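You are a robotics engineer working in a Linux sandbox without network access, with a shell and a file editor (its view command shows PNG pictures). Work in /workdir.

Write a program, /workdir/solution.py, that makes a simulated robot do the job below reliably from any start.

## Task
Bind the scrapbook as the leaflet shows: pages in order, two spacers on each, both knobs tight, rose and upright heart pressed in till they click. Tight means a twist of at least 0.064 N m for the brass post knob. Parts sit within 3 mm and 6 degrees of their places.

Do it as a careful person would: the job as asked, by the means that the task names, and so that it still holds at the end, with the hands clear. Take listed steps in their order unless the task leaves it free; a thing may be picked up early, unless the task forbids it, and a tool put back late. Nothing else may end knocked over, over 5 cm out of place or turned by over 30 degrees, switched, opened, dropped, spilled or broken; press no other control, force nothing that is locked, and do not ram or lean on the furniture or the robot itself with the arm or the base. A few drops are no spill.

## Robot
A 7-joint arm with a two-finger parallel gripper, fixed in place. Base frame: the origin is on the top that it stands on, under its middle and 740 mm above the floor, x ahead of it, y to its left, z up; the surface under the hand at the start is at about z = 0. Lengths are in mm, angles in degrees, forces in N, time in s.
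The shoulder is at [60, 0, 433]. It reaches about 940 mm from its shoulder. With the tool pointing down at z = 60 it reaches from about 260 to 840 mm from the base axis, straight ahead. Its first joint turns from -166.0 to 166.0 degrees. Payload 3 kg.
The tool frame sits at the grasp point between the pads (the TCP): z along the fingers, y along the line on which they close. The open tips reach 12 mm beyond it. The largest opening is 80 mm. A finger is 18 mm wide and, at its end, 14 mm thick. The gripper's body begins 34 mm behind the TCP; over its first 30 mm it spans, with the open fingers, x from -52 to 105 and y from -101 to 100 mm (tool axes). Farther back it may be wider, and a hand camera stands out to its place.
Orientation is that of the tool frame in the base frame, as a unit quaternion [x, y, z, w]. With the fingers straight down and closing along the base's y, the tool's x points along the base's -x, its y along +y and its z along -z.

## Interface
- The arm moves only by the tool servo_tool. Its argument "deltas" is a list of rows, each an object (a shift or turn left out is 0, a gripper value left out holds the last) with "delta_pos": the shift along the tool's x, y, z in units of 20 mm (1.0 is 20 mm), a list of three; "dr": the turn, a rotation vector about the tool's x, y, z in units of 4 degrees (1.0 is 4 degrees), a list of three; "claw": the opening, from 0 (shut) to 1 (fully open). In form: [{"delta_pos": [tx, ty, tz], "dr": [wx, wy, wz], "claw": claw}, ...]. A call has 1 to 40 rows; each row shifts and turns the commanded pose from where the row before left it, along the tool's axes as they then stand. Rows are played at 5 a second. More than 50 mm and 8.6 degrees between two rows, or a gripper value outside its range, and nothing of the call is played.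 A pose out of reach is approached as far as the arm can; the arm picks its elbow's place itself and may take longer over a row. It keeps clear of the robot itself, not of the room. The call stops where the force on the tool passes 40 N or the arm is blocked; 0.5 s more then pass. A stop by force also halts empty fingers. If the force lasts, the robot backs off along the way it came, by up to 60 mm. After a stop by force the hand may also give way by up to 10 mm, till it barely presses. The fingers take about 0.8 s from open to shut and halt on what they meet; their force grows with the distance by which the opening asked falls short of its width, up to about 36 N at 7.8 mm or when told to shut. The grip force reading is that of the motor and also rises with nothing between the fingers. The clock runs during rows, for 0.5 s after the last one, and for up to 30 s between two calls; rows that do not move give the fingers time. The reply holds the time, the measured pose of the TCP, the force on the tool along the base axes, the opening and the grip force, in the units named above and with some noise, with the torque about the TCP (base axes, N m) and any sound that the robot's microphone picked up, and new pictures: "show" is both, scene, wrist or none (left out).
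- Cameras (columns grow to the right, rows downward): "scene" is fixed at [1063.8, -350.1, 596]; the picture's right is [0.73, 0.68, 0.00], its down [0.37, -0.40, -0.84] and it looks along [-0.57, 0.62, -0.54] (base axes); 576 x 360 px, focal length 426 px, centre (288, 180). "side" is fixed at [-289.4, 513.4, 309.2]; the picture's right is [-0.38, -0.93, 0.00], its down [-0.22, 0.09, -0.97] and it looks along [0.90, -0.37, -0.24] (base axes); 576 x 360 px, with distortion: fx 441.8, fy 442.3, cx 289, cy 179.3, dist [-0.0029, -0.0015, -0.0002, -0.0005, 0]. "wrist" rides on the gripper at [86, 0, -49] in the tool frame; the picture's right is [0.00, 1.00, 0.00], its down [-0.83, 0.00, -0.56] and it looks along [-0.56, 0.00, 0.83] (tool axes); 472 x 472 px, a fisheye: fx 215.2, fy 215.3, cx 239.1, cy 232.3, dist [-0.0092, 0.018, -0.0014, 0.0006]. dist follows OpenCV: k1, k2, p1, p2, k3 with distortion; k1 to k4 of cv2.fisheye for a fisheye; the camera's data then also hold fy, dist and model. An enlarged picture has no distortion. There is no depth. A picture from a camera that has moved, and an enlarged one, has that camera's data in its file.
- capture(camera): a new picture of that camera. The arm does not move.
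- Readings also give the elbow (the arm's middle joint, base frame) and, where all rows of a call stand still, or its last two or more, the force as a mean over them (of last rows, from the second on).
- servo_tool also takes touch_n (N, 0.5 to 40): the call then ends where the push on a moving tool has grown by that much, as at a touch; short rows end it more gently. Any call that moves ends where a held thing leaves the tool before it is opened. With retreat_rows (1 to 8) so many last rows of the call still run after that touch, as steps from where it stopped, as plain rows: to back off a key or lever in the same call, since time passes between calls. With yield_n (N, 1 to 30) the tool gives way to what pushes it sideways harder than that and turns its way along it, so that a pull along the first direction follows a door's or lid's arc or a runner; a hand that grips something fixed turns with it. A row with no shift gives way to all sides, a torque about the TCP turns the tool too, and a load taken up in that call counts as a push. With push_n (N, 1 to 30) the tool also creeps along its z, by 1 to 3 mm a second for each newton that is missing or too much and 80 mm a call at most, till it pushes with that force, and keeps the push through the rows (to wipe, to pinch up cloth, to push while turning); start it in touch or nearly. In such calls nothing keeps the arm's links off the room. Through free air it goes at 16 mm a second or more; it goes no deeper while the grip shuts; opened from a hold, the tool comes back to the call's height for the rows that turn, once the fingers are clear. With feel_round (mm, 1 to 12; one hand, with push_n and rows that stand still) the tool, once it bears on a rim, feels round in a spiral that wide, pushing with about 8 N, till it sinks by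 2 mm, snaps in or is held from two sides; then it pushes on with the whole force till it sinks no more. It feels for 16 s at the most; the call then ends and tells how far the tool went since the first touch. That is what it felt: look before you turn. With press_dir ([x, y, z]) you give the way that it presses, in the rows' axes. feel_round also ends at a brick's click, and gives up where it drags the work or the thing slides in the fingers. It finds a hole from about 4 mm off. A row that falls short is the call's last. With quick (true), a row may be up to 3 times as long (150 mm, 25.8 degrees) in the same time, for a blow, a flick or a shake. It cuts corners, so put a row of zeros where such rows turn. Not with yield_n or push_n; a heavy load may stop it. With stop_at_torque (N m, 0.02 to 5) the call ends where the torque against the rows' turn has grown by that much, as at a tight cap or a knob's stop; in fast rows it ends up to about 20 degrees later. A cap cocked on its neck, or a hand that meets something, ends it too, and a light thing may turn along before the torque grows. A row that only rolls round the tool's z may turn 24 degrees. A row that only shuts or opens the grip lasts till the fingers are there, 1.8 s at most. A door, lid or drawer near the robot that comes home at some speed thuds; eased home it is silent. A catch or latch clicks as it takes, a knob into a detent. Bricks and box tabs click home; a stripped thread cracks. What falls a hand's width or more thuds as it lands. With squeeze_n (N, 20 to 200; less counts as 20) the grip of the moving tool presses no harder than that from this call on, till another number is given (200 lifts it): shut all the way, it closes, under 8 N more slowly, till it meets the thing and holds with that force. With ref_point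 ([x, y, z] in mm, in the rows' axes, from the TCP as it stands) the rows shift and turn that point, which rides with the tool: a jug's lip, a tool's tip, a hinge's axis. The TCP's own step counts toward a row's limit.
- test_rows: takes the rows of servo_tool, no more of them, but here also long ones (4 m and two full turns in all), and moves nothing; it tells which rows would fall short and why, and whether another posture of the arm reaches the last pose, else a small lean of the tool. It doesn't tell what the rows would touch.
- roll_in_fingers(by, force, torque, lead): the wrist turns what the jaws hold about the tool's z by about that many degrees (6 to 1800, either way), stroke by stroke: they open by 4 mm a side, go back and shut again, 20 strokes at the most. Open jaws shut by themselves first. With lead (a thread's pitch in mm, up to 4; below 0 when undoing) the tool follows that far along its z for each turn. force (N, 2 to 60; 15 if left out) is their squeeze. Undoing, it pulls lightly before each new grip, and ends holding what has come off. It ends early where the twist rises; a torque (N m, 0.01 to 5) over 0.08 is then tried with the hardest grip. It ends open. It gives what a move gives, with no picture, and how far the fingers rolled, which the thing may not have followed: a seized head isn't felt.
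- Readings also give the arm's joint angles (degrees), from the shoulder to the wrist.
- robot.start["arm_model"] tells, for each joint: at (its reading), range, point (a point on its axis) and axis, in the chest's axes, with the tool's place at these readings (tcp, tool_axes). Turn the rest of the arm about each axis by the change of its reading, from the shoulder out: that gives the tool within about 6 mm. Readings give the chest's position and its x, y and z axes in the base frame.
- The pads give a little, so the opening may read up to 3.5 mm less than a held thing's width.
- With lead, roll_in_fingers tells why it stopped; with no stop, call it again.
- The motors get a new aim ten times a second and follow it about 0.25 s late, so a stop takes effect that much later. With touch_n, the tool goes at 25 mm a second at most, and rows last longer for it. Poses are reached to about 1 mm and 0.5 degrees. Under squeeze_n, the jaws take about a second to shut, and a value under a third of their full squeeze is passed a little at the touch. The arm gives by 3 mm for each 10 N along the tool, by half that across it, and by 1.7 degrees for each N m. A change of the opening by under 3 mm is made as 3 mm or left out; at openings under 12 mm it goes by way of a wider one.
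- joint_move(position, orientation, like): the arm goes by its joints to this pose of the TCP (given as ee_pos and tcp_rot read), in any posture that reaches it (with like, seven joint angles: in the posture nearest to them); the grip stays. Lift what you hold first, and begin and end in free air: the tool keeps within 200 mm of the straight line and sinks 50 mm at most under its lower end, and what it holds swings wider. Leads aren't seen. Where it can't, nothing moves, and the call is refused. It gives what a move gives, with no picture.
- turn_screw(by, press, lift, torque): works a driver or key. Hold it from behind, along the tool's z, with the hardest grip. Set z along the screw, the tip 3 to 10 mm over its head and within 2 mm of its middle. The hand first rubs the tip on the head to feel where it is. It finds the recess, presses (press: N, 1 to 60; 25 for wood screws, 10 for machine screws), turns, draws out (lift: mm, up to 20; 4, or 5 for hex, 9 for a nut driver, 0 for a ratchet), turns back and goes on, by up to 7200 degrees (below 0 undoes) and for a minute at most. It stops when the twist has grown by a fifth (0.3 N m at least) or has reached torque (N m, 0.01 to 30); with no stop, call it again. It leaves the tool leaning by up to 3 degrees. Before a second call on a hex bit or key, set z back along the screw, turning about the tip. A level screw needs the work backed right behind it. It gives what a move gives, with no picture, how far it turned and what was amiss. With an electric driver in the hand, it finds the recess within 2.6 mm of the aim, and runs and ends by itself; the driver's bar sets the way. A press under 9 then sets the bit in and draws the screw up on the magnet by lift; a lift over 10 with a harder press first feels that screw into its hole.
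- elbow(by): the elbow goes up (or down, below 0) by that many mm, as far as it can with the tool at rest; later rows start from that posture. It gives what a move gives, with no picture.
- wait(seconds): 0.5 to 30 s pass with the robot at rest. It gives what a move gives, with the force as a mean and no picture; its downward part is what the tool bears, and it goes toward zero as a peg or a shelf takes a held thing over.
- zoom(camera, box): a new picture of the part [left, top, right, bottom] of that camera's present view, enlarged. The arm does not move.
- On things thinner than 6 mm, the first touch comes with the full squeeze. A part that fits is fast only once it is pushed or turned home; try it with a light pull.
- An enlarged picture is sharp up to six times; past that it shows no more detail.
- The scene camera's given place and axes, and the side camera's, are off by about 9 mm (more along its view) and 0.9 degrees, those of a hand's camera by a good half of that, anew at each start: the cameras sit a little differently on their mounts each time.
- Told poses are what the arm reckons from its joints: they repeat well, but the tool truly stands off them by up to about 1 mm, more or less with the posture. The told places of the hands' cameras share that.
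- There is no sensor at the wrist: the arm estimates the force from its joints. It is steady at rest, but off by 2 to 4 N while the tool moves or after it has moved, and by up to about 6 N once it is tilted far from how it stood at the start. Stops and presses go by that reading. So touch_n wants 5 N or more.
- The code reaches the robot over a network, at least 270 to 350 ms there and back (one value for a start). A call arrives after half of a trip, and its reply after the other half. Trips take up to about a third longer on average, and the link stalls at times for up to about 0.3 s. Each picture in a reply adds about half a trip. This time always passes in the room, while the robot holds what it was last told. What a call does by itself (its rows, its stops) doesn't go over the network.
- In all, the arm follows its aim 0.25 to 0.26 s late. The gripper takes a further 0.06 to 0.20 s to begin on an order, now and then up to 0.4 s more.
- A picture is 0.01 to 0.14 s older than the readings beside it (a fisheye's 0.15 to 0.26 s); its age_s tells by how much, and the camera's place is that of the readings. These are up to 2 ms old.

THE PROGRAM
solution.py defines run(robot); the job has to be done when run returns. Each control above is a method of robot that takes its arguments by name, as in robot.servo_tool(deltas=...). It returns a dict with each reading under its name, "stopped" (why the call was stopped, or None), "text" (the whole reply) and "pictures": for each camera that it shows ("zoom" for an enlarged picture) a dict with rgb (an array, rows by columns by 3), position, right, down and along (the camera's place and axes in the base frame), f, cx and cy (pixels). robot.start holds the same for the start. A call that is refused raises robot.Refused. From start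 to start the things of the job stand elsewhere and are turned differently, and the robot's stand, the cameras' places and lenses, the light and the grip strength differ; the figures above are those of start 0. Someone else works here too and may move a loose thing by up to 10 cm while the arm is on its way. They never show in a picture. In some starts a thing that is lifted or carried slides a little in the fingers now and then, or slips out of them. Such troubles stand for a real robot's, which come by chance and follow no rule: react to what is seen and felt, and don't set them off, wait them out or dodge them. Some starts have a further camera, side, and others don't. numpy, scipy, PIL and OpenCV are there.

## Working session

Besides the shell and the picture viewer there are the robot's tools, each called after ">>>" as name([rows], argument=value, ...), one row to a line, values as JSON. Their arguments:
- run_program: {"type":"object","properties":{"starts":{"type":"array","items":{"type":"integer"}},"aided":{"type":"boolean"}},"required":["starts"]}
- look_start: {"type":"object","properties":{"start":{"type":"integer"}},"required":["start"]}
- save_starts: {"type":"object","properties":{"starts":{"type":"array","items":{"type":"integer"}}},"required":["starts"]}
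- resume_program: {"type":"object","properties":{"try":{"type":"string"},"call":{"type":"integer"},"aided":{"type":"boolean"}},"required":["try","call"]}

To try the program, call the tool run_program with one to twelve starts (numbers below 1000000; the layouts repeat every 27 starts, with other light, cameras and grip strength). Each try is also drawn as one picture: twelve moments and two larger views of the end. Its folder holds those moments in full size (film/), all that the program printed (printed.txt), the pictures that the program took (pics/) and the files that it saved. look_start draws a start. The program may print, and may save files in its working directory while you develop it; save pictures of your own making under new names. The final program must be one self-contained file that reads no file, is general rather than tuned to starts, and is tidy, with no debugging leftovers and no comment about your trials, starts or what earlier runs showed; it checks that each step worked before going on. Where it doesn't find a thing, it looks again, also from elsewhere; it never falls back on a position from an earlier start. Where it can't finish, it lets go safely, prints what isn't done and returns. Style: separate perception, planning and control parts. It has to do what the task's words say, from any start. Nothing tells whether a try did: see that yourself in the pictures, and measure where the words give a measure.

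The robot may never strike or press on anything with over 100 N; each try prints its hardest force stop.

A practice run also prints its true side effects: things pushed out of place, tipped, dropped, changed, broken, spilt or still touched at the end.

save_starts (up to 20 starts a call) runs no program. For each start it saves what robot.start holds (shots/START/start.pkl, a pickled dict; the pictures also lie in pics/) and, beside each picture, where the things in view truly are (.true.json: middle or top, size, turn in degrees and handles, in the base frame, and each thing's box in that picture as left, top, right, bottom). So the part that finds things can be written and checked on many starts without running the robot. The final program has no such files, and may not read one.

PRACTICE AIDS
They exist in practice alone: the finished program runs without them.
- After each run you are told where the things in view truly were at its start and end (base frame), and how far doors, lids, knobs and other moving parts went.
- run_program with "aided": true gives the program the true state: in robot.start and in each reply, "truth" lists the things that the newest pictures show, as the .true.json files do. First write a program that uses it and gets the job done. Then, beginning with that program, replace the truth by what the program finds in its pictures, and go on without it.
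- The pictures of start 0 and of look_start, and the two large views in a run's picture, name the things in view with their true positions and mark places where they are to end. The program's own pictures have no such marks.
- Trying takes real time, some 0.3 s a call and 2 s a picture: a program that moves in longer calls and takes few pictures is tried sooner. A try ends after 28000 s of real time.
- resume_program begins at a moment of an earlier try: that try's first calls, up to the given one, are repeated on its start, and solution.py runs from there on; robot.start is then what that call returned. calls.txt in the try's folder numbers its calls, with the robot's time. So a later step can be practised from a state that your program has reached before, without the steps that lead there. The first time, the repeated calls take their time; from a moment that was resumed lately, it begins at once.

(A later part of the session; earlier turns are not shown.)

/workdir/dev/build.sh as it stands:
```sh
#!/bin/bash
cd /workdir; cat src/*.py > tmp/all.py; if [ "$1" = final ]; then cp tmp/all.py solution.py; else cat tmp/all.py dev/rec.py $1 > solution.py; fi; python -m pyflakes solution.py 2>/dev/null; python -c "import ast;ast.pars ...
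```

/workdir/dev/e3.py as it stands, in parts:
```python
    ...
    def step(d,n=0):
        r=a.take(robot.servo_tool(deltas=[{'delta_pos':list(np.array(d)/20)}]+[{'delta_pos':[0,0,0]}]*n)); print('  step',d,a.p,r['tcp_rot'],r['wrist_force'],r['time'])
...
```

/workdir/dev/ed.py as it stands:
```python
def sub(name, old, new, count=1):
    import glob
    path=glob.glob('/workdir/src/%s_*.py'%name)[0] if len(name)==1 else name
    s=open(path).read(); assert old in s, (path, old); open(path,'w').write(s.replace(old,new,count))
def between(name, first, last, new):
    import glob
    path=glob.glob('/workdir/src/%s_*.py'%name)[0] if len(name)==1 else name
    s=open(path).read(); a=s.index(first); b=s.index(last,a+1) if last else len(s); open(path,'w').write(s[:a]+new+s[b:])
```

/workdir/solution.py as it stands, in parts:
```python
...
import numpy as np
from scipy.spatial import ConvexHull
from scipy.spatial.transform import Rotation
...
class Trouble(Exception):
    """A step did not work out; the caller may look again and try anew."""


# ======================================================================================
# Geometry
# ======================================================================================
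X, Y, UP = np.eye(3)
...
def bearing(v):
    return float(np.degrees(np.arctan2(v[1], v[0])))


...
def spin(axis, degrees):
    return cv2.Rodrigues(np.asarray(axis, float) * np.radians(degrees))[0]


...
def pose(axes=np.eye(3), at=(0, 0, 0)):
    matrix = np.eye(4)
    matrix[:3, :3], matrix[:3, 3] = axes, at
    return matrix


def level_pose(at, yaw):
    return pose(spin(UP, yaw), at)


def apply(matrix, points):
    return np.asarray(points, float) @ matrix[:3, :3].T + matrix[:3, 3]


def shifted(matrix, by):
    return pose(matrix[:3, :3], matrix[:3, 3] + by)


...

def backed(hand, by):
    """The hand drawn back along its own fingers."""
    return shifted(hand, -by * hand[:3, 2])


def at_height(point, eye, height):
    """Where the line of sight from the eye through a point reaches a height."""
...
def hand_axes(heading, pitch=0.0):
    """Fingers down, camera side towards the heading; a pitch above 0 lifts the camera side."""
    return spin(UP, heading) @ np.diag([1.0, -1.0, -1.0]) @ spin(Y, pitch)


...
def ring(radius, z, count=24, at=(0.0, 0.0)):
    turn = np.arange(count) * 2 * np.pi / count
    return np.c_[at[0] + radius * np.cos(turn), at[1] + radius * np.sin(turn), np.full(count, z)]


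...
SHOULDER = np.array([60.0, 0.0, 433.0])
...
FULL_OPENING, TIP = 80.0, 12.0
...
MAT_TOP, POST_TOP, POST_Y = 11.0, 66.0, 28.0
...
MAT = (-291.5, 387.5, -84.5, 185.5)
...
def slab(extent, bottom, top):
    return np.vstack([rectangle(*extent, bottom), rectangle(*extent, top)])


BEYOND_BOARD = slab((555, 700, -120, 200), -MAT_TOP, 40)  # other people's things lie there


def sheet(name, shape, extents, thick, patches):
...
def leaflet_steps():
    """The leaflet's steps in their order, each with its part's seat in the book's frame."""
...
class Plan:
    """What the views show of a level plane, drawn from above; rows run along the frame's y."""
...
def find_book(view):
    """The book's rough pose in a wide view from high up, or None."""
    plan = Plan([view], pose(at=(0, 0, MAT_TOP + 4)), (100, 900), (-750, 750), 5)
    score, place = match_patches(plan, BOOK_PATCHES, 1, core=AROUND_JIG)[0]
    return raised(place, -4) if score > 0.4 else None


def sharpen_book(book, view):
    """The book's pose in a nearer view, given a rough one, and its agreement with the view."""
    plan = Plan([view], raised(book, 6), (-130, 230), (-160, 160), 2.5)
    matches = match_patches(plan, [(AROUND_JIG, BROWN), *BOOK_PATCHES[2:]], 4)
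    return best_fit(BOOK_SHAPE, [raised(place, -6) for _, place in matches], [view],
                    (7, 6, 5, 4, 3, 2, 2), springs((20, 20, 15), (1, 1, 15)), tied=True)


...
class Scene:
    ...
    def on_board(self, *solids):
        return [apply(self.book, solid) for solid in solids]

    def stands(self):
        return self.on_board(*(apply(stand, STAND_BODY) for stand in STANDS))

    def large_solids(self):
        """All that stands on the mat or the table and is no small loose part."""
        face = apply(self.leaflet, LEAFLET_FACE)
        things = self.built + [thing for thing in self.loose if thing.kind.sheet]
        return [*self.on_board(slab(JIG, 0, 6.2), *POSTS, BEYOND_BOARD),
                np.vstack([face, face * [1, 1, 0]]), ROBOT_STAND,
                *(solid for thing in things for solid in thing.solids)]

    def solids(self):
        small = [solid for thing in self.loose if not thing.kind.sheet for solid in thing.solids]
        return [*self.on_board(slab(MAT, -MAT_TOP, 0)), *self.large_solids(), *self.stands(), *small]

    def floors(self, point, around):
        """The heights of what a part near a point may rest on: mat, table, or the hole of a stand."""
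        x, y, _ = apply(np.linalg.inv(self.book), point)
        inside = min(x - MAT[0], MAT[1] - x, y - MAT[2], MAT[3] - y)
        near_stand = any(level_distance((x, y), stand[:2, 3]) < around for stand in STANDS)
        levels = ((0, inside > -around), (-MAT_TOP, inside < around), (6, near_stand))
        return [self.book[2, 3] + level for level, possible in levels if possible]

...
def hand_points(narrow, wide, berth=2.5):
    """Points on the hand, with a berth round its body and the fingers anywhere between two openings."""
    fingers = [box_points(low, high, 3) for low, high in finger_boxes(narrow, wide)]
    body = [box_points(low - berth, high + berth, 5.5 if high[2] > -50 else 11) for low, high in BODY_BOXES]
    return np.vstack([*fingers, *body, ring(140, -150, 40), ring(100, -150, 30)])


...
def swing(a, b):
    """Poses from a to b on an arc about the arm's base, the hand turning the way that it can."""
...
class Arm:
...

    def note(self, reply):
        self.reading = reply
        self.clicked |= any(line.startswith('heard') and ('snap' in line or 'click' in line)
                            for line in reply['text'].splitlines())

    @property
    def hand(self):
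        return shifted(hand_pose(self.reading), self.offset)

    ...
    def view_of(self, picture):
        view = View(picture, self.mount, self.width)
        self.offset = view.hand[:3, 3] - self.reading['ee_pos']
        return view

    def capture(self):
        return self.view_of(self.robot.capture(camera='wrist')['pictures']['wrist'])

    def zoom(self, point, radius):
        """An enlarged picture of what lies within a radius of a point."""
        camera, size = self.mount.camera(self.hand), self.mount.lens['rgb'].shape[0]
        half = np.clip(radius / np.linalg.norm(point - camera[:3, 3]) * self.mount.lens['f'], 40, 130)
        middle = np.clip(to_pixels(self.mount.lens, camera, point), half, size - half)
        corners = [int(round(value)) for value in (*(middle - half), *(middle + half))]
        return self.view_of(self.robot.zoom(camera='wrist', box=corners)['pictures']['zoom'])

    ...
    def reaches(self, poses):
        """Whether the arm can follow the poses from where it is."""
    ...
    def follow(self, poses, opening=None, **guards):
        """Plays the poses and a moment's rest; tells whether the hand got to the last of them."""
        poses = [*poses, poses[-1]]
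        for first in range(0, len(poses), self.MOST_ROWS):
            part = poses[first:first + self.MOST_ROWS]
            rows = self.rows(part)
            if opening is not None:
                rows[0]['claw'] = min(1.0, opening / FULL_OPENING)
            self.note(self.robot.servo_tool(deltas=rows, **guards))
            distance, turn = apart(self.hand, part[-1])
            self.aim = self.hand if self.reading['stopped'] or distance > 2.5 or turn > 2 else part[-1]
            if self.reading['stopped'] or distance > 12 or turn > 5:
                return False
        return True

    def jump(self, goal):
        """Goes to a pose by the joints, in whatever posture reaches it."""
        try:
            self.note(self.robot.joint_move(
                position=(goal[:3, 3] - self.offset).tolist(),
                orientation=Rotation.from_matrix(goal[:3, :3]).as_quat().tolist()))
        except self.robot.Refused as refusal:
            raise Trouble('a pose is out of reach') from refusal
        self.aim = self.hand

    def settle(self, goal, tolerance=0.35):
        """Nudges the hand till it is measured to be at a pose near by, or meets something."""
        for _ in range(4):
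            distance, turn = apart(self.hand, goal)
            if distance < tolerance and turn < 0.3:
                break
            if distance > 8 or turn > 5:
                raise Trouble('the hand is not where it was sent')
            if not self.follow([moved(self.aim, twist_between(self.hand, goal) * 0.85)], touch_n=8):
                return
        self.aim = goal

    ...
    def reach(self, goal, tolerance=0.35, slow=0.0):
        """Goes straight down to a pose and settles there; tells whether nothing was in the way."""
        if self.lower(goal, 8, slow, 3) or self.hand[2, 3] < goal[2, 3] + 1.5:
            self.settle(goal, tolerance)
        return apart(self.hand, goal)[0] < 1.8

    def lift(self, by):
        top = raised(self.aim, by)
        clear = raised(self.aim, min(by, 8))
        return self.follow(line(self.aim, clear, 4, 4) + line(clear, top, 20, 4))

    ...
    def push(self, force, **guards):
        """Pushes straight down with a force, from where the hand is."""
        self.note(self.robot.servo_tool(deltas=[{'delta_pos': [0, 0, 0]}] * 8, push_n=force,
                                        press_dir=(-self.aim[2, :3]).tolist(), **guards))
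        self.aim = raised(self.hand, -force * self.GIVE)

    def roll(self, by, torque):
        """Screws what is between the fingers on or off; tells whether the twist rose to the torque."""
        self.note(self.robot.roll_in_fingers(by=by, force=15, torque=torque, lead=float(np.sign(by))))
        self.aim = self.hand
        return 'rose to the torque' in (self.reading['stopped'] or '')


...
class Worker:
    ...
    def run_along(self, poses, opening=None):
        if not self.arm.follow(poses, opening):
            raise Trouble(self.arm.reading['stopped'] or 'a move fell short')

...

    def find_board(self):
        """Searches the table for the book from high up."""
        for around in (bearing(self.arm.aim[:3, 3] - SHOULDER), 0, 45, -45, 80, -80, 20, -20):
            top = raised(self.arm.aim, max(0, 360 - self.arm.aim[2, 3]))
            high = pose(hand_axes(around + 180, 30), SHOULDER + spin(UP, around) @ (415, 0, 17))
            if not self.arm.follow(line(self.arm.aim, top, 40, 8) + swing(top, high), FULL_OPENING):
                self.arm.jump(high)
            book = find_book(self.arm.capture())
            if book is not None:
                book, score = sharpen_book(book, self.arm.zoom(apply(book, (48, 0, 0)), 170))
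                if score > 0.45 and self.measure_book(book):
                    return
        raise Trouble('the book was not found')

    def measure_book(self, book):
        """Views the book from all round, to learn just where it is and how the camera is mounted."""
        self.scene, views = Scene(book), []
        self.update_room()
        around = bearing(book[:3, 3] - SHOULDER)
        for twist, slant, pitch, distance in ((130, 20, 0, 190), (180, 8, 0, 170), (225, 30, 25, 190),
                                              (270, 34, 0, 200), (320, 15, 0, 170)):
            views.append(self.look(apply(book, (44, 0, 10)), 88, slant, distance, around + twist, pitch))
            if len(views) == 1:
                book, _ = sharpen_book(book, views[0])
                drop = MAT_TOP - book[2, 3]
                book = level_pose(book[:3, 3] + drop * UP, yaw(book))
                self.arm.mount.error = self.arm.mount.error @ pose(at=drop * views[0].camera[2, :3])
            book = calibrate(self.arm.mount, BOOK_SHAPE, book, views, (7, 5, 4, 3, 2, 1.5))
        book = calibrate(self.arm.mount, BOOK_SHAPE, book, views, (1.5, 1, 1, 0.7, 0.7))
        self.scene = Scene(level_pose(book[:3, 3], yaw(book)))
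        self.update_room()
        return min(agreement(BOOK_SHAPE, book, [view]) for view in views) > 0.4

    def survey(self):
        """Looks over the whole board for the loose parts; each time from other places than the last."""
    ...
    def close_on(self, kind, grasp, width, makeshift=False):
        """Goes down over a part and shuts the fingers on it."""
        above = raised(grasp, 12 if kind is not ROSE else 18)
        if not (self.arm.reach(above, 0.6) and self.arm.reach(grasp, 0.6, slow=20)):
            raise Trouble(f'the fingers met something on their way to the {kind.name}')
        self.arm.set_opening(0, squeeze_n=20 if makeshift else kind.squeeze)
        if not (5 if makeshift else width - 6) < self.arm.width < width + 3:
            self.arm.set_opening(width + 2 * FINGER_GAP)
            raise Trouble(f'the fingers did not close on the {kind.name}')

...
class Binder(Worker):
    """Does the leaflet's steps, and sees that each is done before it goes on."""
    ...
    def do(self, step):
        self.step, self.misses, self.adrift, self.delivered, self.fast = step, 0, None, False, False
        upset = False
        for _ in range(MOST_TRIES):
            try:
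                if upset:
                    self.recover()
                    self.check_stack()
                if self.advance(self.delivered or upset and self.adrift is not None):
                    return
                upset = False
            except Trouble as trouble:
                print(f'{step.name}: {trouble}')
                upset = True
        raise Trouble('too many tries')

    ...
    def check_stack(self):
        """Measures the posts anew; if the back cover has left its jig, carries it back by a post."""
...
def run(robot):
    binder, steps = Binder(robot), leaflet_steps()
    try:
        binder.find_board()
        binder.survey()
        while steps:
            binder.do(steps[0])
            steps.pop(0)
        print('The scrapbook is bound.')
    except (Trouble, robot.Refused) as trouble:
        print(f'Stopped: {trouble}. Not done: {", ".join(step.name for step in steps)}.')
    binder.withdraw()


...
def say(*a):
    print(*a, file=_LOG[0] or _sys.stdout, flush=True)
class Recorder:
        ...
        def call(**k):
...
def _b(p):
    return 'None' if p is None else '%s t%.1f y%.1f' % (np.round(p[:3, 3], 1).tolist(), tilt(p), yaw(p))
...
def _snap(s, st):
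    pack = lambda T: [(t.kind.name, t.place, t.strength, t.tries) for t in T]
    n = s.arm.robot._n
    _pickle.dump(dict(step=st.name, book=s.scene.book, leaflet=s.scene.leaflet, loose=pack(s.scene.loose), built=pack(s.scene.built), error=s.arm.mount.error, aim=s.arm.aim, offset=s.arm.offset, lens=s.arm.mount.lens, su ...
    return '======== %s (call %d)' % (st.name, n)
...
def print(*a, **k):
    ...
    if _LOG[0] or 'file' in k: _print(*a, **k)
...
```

```bash
cd /workdir/dev; cat > e1.py <<'EOF'
from ed import *
sub('e', "levels = ((0, inside > -around), (-MAT_TOP, inside < around), (6, near_stand))", "levels = ((0, inside >= -around), (-MAT_TOP, inside < around), (6, near_stand))")
sub('e', """    plan = Plan([view], pose(at=(0, 0, MAT_TOP + 4)), (100, 900), (-750, 750), 5)
""", """    outward = level_pose((*SHOULDER[:2], MAT_TOP + 4), bearing(view.eye - SHOULDER))
    plan = Plan([view], outward, (50, 850), (-700, 700), 5)
""")
sub('b', """BEYOND_BOARD = slab((555, 700, -120, 200), -MAT_TOP, 40)  # other people's things lie there
""", """BEYOND_BOARD = slab((555, 700, -120, 200), -MAT_TOP, 40)  # other people's things lie there
BEHIND_LEAFLET = slab((-600, 700, 430, 520), -MAT_TOP, 900)  # the table ends there, at a wall
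""")
sub('e', """        return [*self.on_board(slab(MAT, -MAT_TOP, 0)), *self.large_solids(), *self.stands(), *small]
""", """        return [*self.on_board(slab(MAT, -MAT_TOP, 0), BEHIND_LEAFLET), *self.large_solids(),
                *self.stands(), *small]
""")
sub('f', """    return np.vstack([*fingers, *body, ring(140, -150, 40), ring(100, -150, 30)])
""", """    wrist = [ring(100, -150, 30), ring(140, -150, 40), ring(140, -250, 40)]
    return np.vstack([*fingers, *body, *wrist])
""")
sub('g', "if distance < tolerance and turn < 0.3:", "if distance < tolerance and turn < 0.85 * tolerance:")
sub('h', "self.arm.reach(above, 0.6) and self.arm.reach(grasp, 0.6, slow=20)", "self.arm.reach(above, 0.6) and self.arm.reach(grasp, 1.0, slow=20)")
sub('g', """        poses = [*poses, poses[-1]]
        for first""", """        legs = zip([self.aim, *poses], [*poses, poses[-1]])
        poses = [step for start, end in legs for step in line(start, end, 48, 8.4)]
        for first""")
between('h', "    def find_board(self):", "    def measure_book", '''    def find_board(self):
        """Searches the table for the book from high up, with the hand drawn in from any walls."""
        start = bearing(self.arm.aim[:3, 3] - SHOULDER)
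        for turn in (0, 45, -45, 90, 20, -20, 135, 65):
            around = np.clip(start - np.copysign(1, start) * turn, -130, 130)
            high = pose(hand_axes(around + 180, 15), SHOULDER + spin(UP, around) @ (340, 0, 17))
            try:
                self.arm.lift(max(5, 360 - self.arm.aim[2, 3]))
                if self.arm.reaches(swing(self.arm.aim, high)):
                    self.run_along(swing(self.arm.aim, high), FULL_OPENING)
                else:
                    self.arm.jump(high)
                book = find_book(self.arm.capture())
                if book is not None:
                    book, score = sharpen_book(book, self.arm.zoom(apply(book, (48, 0, 0)), 170))
                    if score > 0.45 and self.measure_book(book):
                        return
            except SETBACKS as setback:
                print(f'looking for the book: {setback}')
        raise Trouble('the book was not found')

''')
sub('a', '''    """A step did not work out; the caller may look again and try anew."""
''', '''    """A step did not work out; the caller may look again and try anew."""


SETBACKS = (Trouble, ValueError, IndexError, QhullError)  # the last three: a fit that makes no sense
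''')
sub('a', "from scipy.spatial import ConvexHull", "from scipy.spatial import ConvexHull, QhullError")
sub('a', '''def backed(hand, by):
    """The hand drawn back along its own fingers."""
    return shifted(hand, -by * hand[:3, 2])


''', '')
sub('h', """                    self.check_stack()
                if self.advance""", """                    self.check_stack()
                elif not self.surveys:
                    self.survey()
                if self.advance""")
sub('h', """            except Trouble as trouble:
                print(f'{step.name}: {trouble}')""", """            except SETBACKS as setback:
                print(f'{step.name}: {setback}')""")
sub('h', """        binder.survey()
        while steps""", """        while steps""")
sub('h', "    except (Trouble, robot.Refused) as trouble:", "    except Trouble as trouble:")
# one door for all calls to the robot
sub('g', '''    def note(self, reply):
        self.reading = reply
        self.clicked |= any(line.startswith('heard') and ('snap' in line or 'click' in line)
                            for line in reply['text'].splitlines())
''', '''    def call(self, control, **arguments):
        try:
            return control(**arguments)
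        except self.robot.Refused as refusal:
            raise Trouble(f'the robot refused a call ({refusal})') from refusal

    def act(self, control, **arguments):
        """Makes a call that moves the arm, and takes note of its readings and of any click."""
        self.reading = self.call(control, **arguments)
        self.clicked |= any(news.startswith('heard') and ('snap' in news or 'click' in news)
                            for news in self.reading['text'].splitlines())
''')
sub('g', "return self.view_of(self.robot.capture(camera='wrist')['pictures']['wrist'])", "return self.view_of(self.call(self.robot.capture, camera='wrist')['pictures']['wrist'])")
sub('g', "return self.view_of(self.robot.zoom(camera='wrist', box=corners)['pictures']['zoom'])", "return self.view_of(self.call(self.robot.zoom, camera='wrist', box=corners)['pictures']['zoom'])")
sub('g', "self.note(self.robot.servo_tool(deltas=rows, **guards))", "self.act(self.robot.servo_tool, deltas=rows, **guards)")
between('g', """        try:
            self.note(self.robot.joint_move(""", "        self.aim = self.hand\n\n    def settle", """        self.act(self.robot.joint_move, position=(goal[:3, 3] - self.offset).tolist(),
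                 orientation=Rotation.from_matrix(goal[:3, :3]).as_quat().tolist())
""")
sub('g', """        self.note(self.robot.servo_tool(deltas=[{'delta_pos': [0, 0, 0]}] * 8, push_n=force,
                                        press_dir=(-self.aim[2, :3]).tolist(), **guards))
""", """        self.act(self.robot.servo_tool, deltas=[{'delta_pos': [0, 0, 0]}] * 8, push_n=force,
                 press_dir=(-self.aim[2, :3]).tolist(), **guards)
""")
sub('g', "self.note(self.robot.roll_in_fingers(by=by, force=15, torque=torque, lead=float(np.sign(by))))", "self.act(self.robot.roll_in_fingers, by=by, force=15, torque=torque, lead=float(np.sign(by)))")
EOF
python e1.py; grep -n "\.note(" ../src/*.py x*.py | head; python -c "import scipy; print(scipy.__version__)"; cat x3.py; ls x*.py
cat > x8.py <<'EOF'
def _run(robot):
    w = Binder(robot)
    w.find_board()
    say('======== survey'); 
    w.survey()
    _snap(w, leaflet_steps()[0])
    print('book', _b(w.scene.book), 'calls', robot._n, [(t.kind.name[:3]) for t in w.scene.loose])
EOF
cd ..; dev/build.sh dev/x8.py; python -c "import runpy; runpy.run_path('solution.py')"
```

```text
1.16.1
def _run(robot):
    w,steps=resumed(robot,'/workdir/runs/014_start0/state_648.pkl')
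    w.survey()
    ins=Binder.insert
    def off(self,drop,attempt):
        return ins(self,shifted(drop,2.5*spin(UP,heading_of(drop))[:,0]),attempt)
    Binder.insert=off
    for st in steps: w.do(st)
    w.withdraw()
x1.py
x2.py
x3.py
x4.py
x5.py
x6.py
x7.py
2299 solution.py
```

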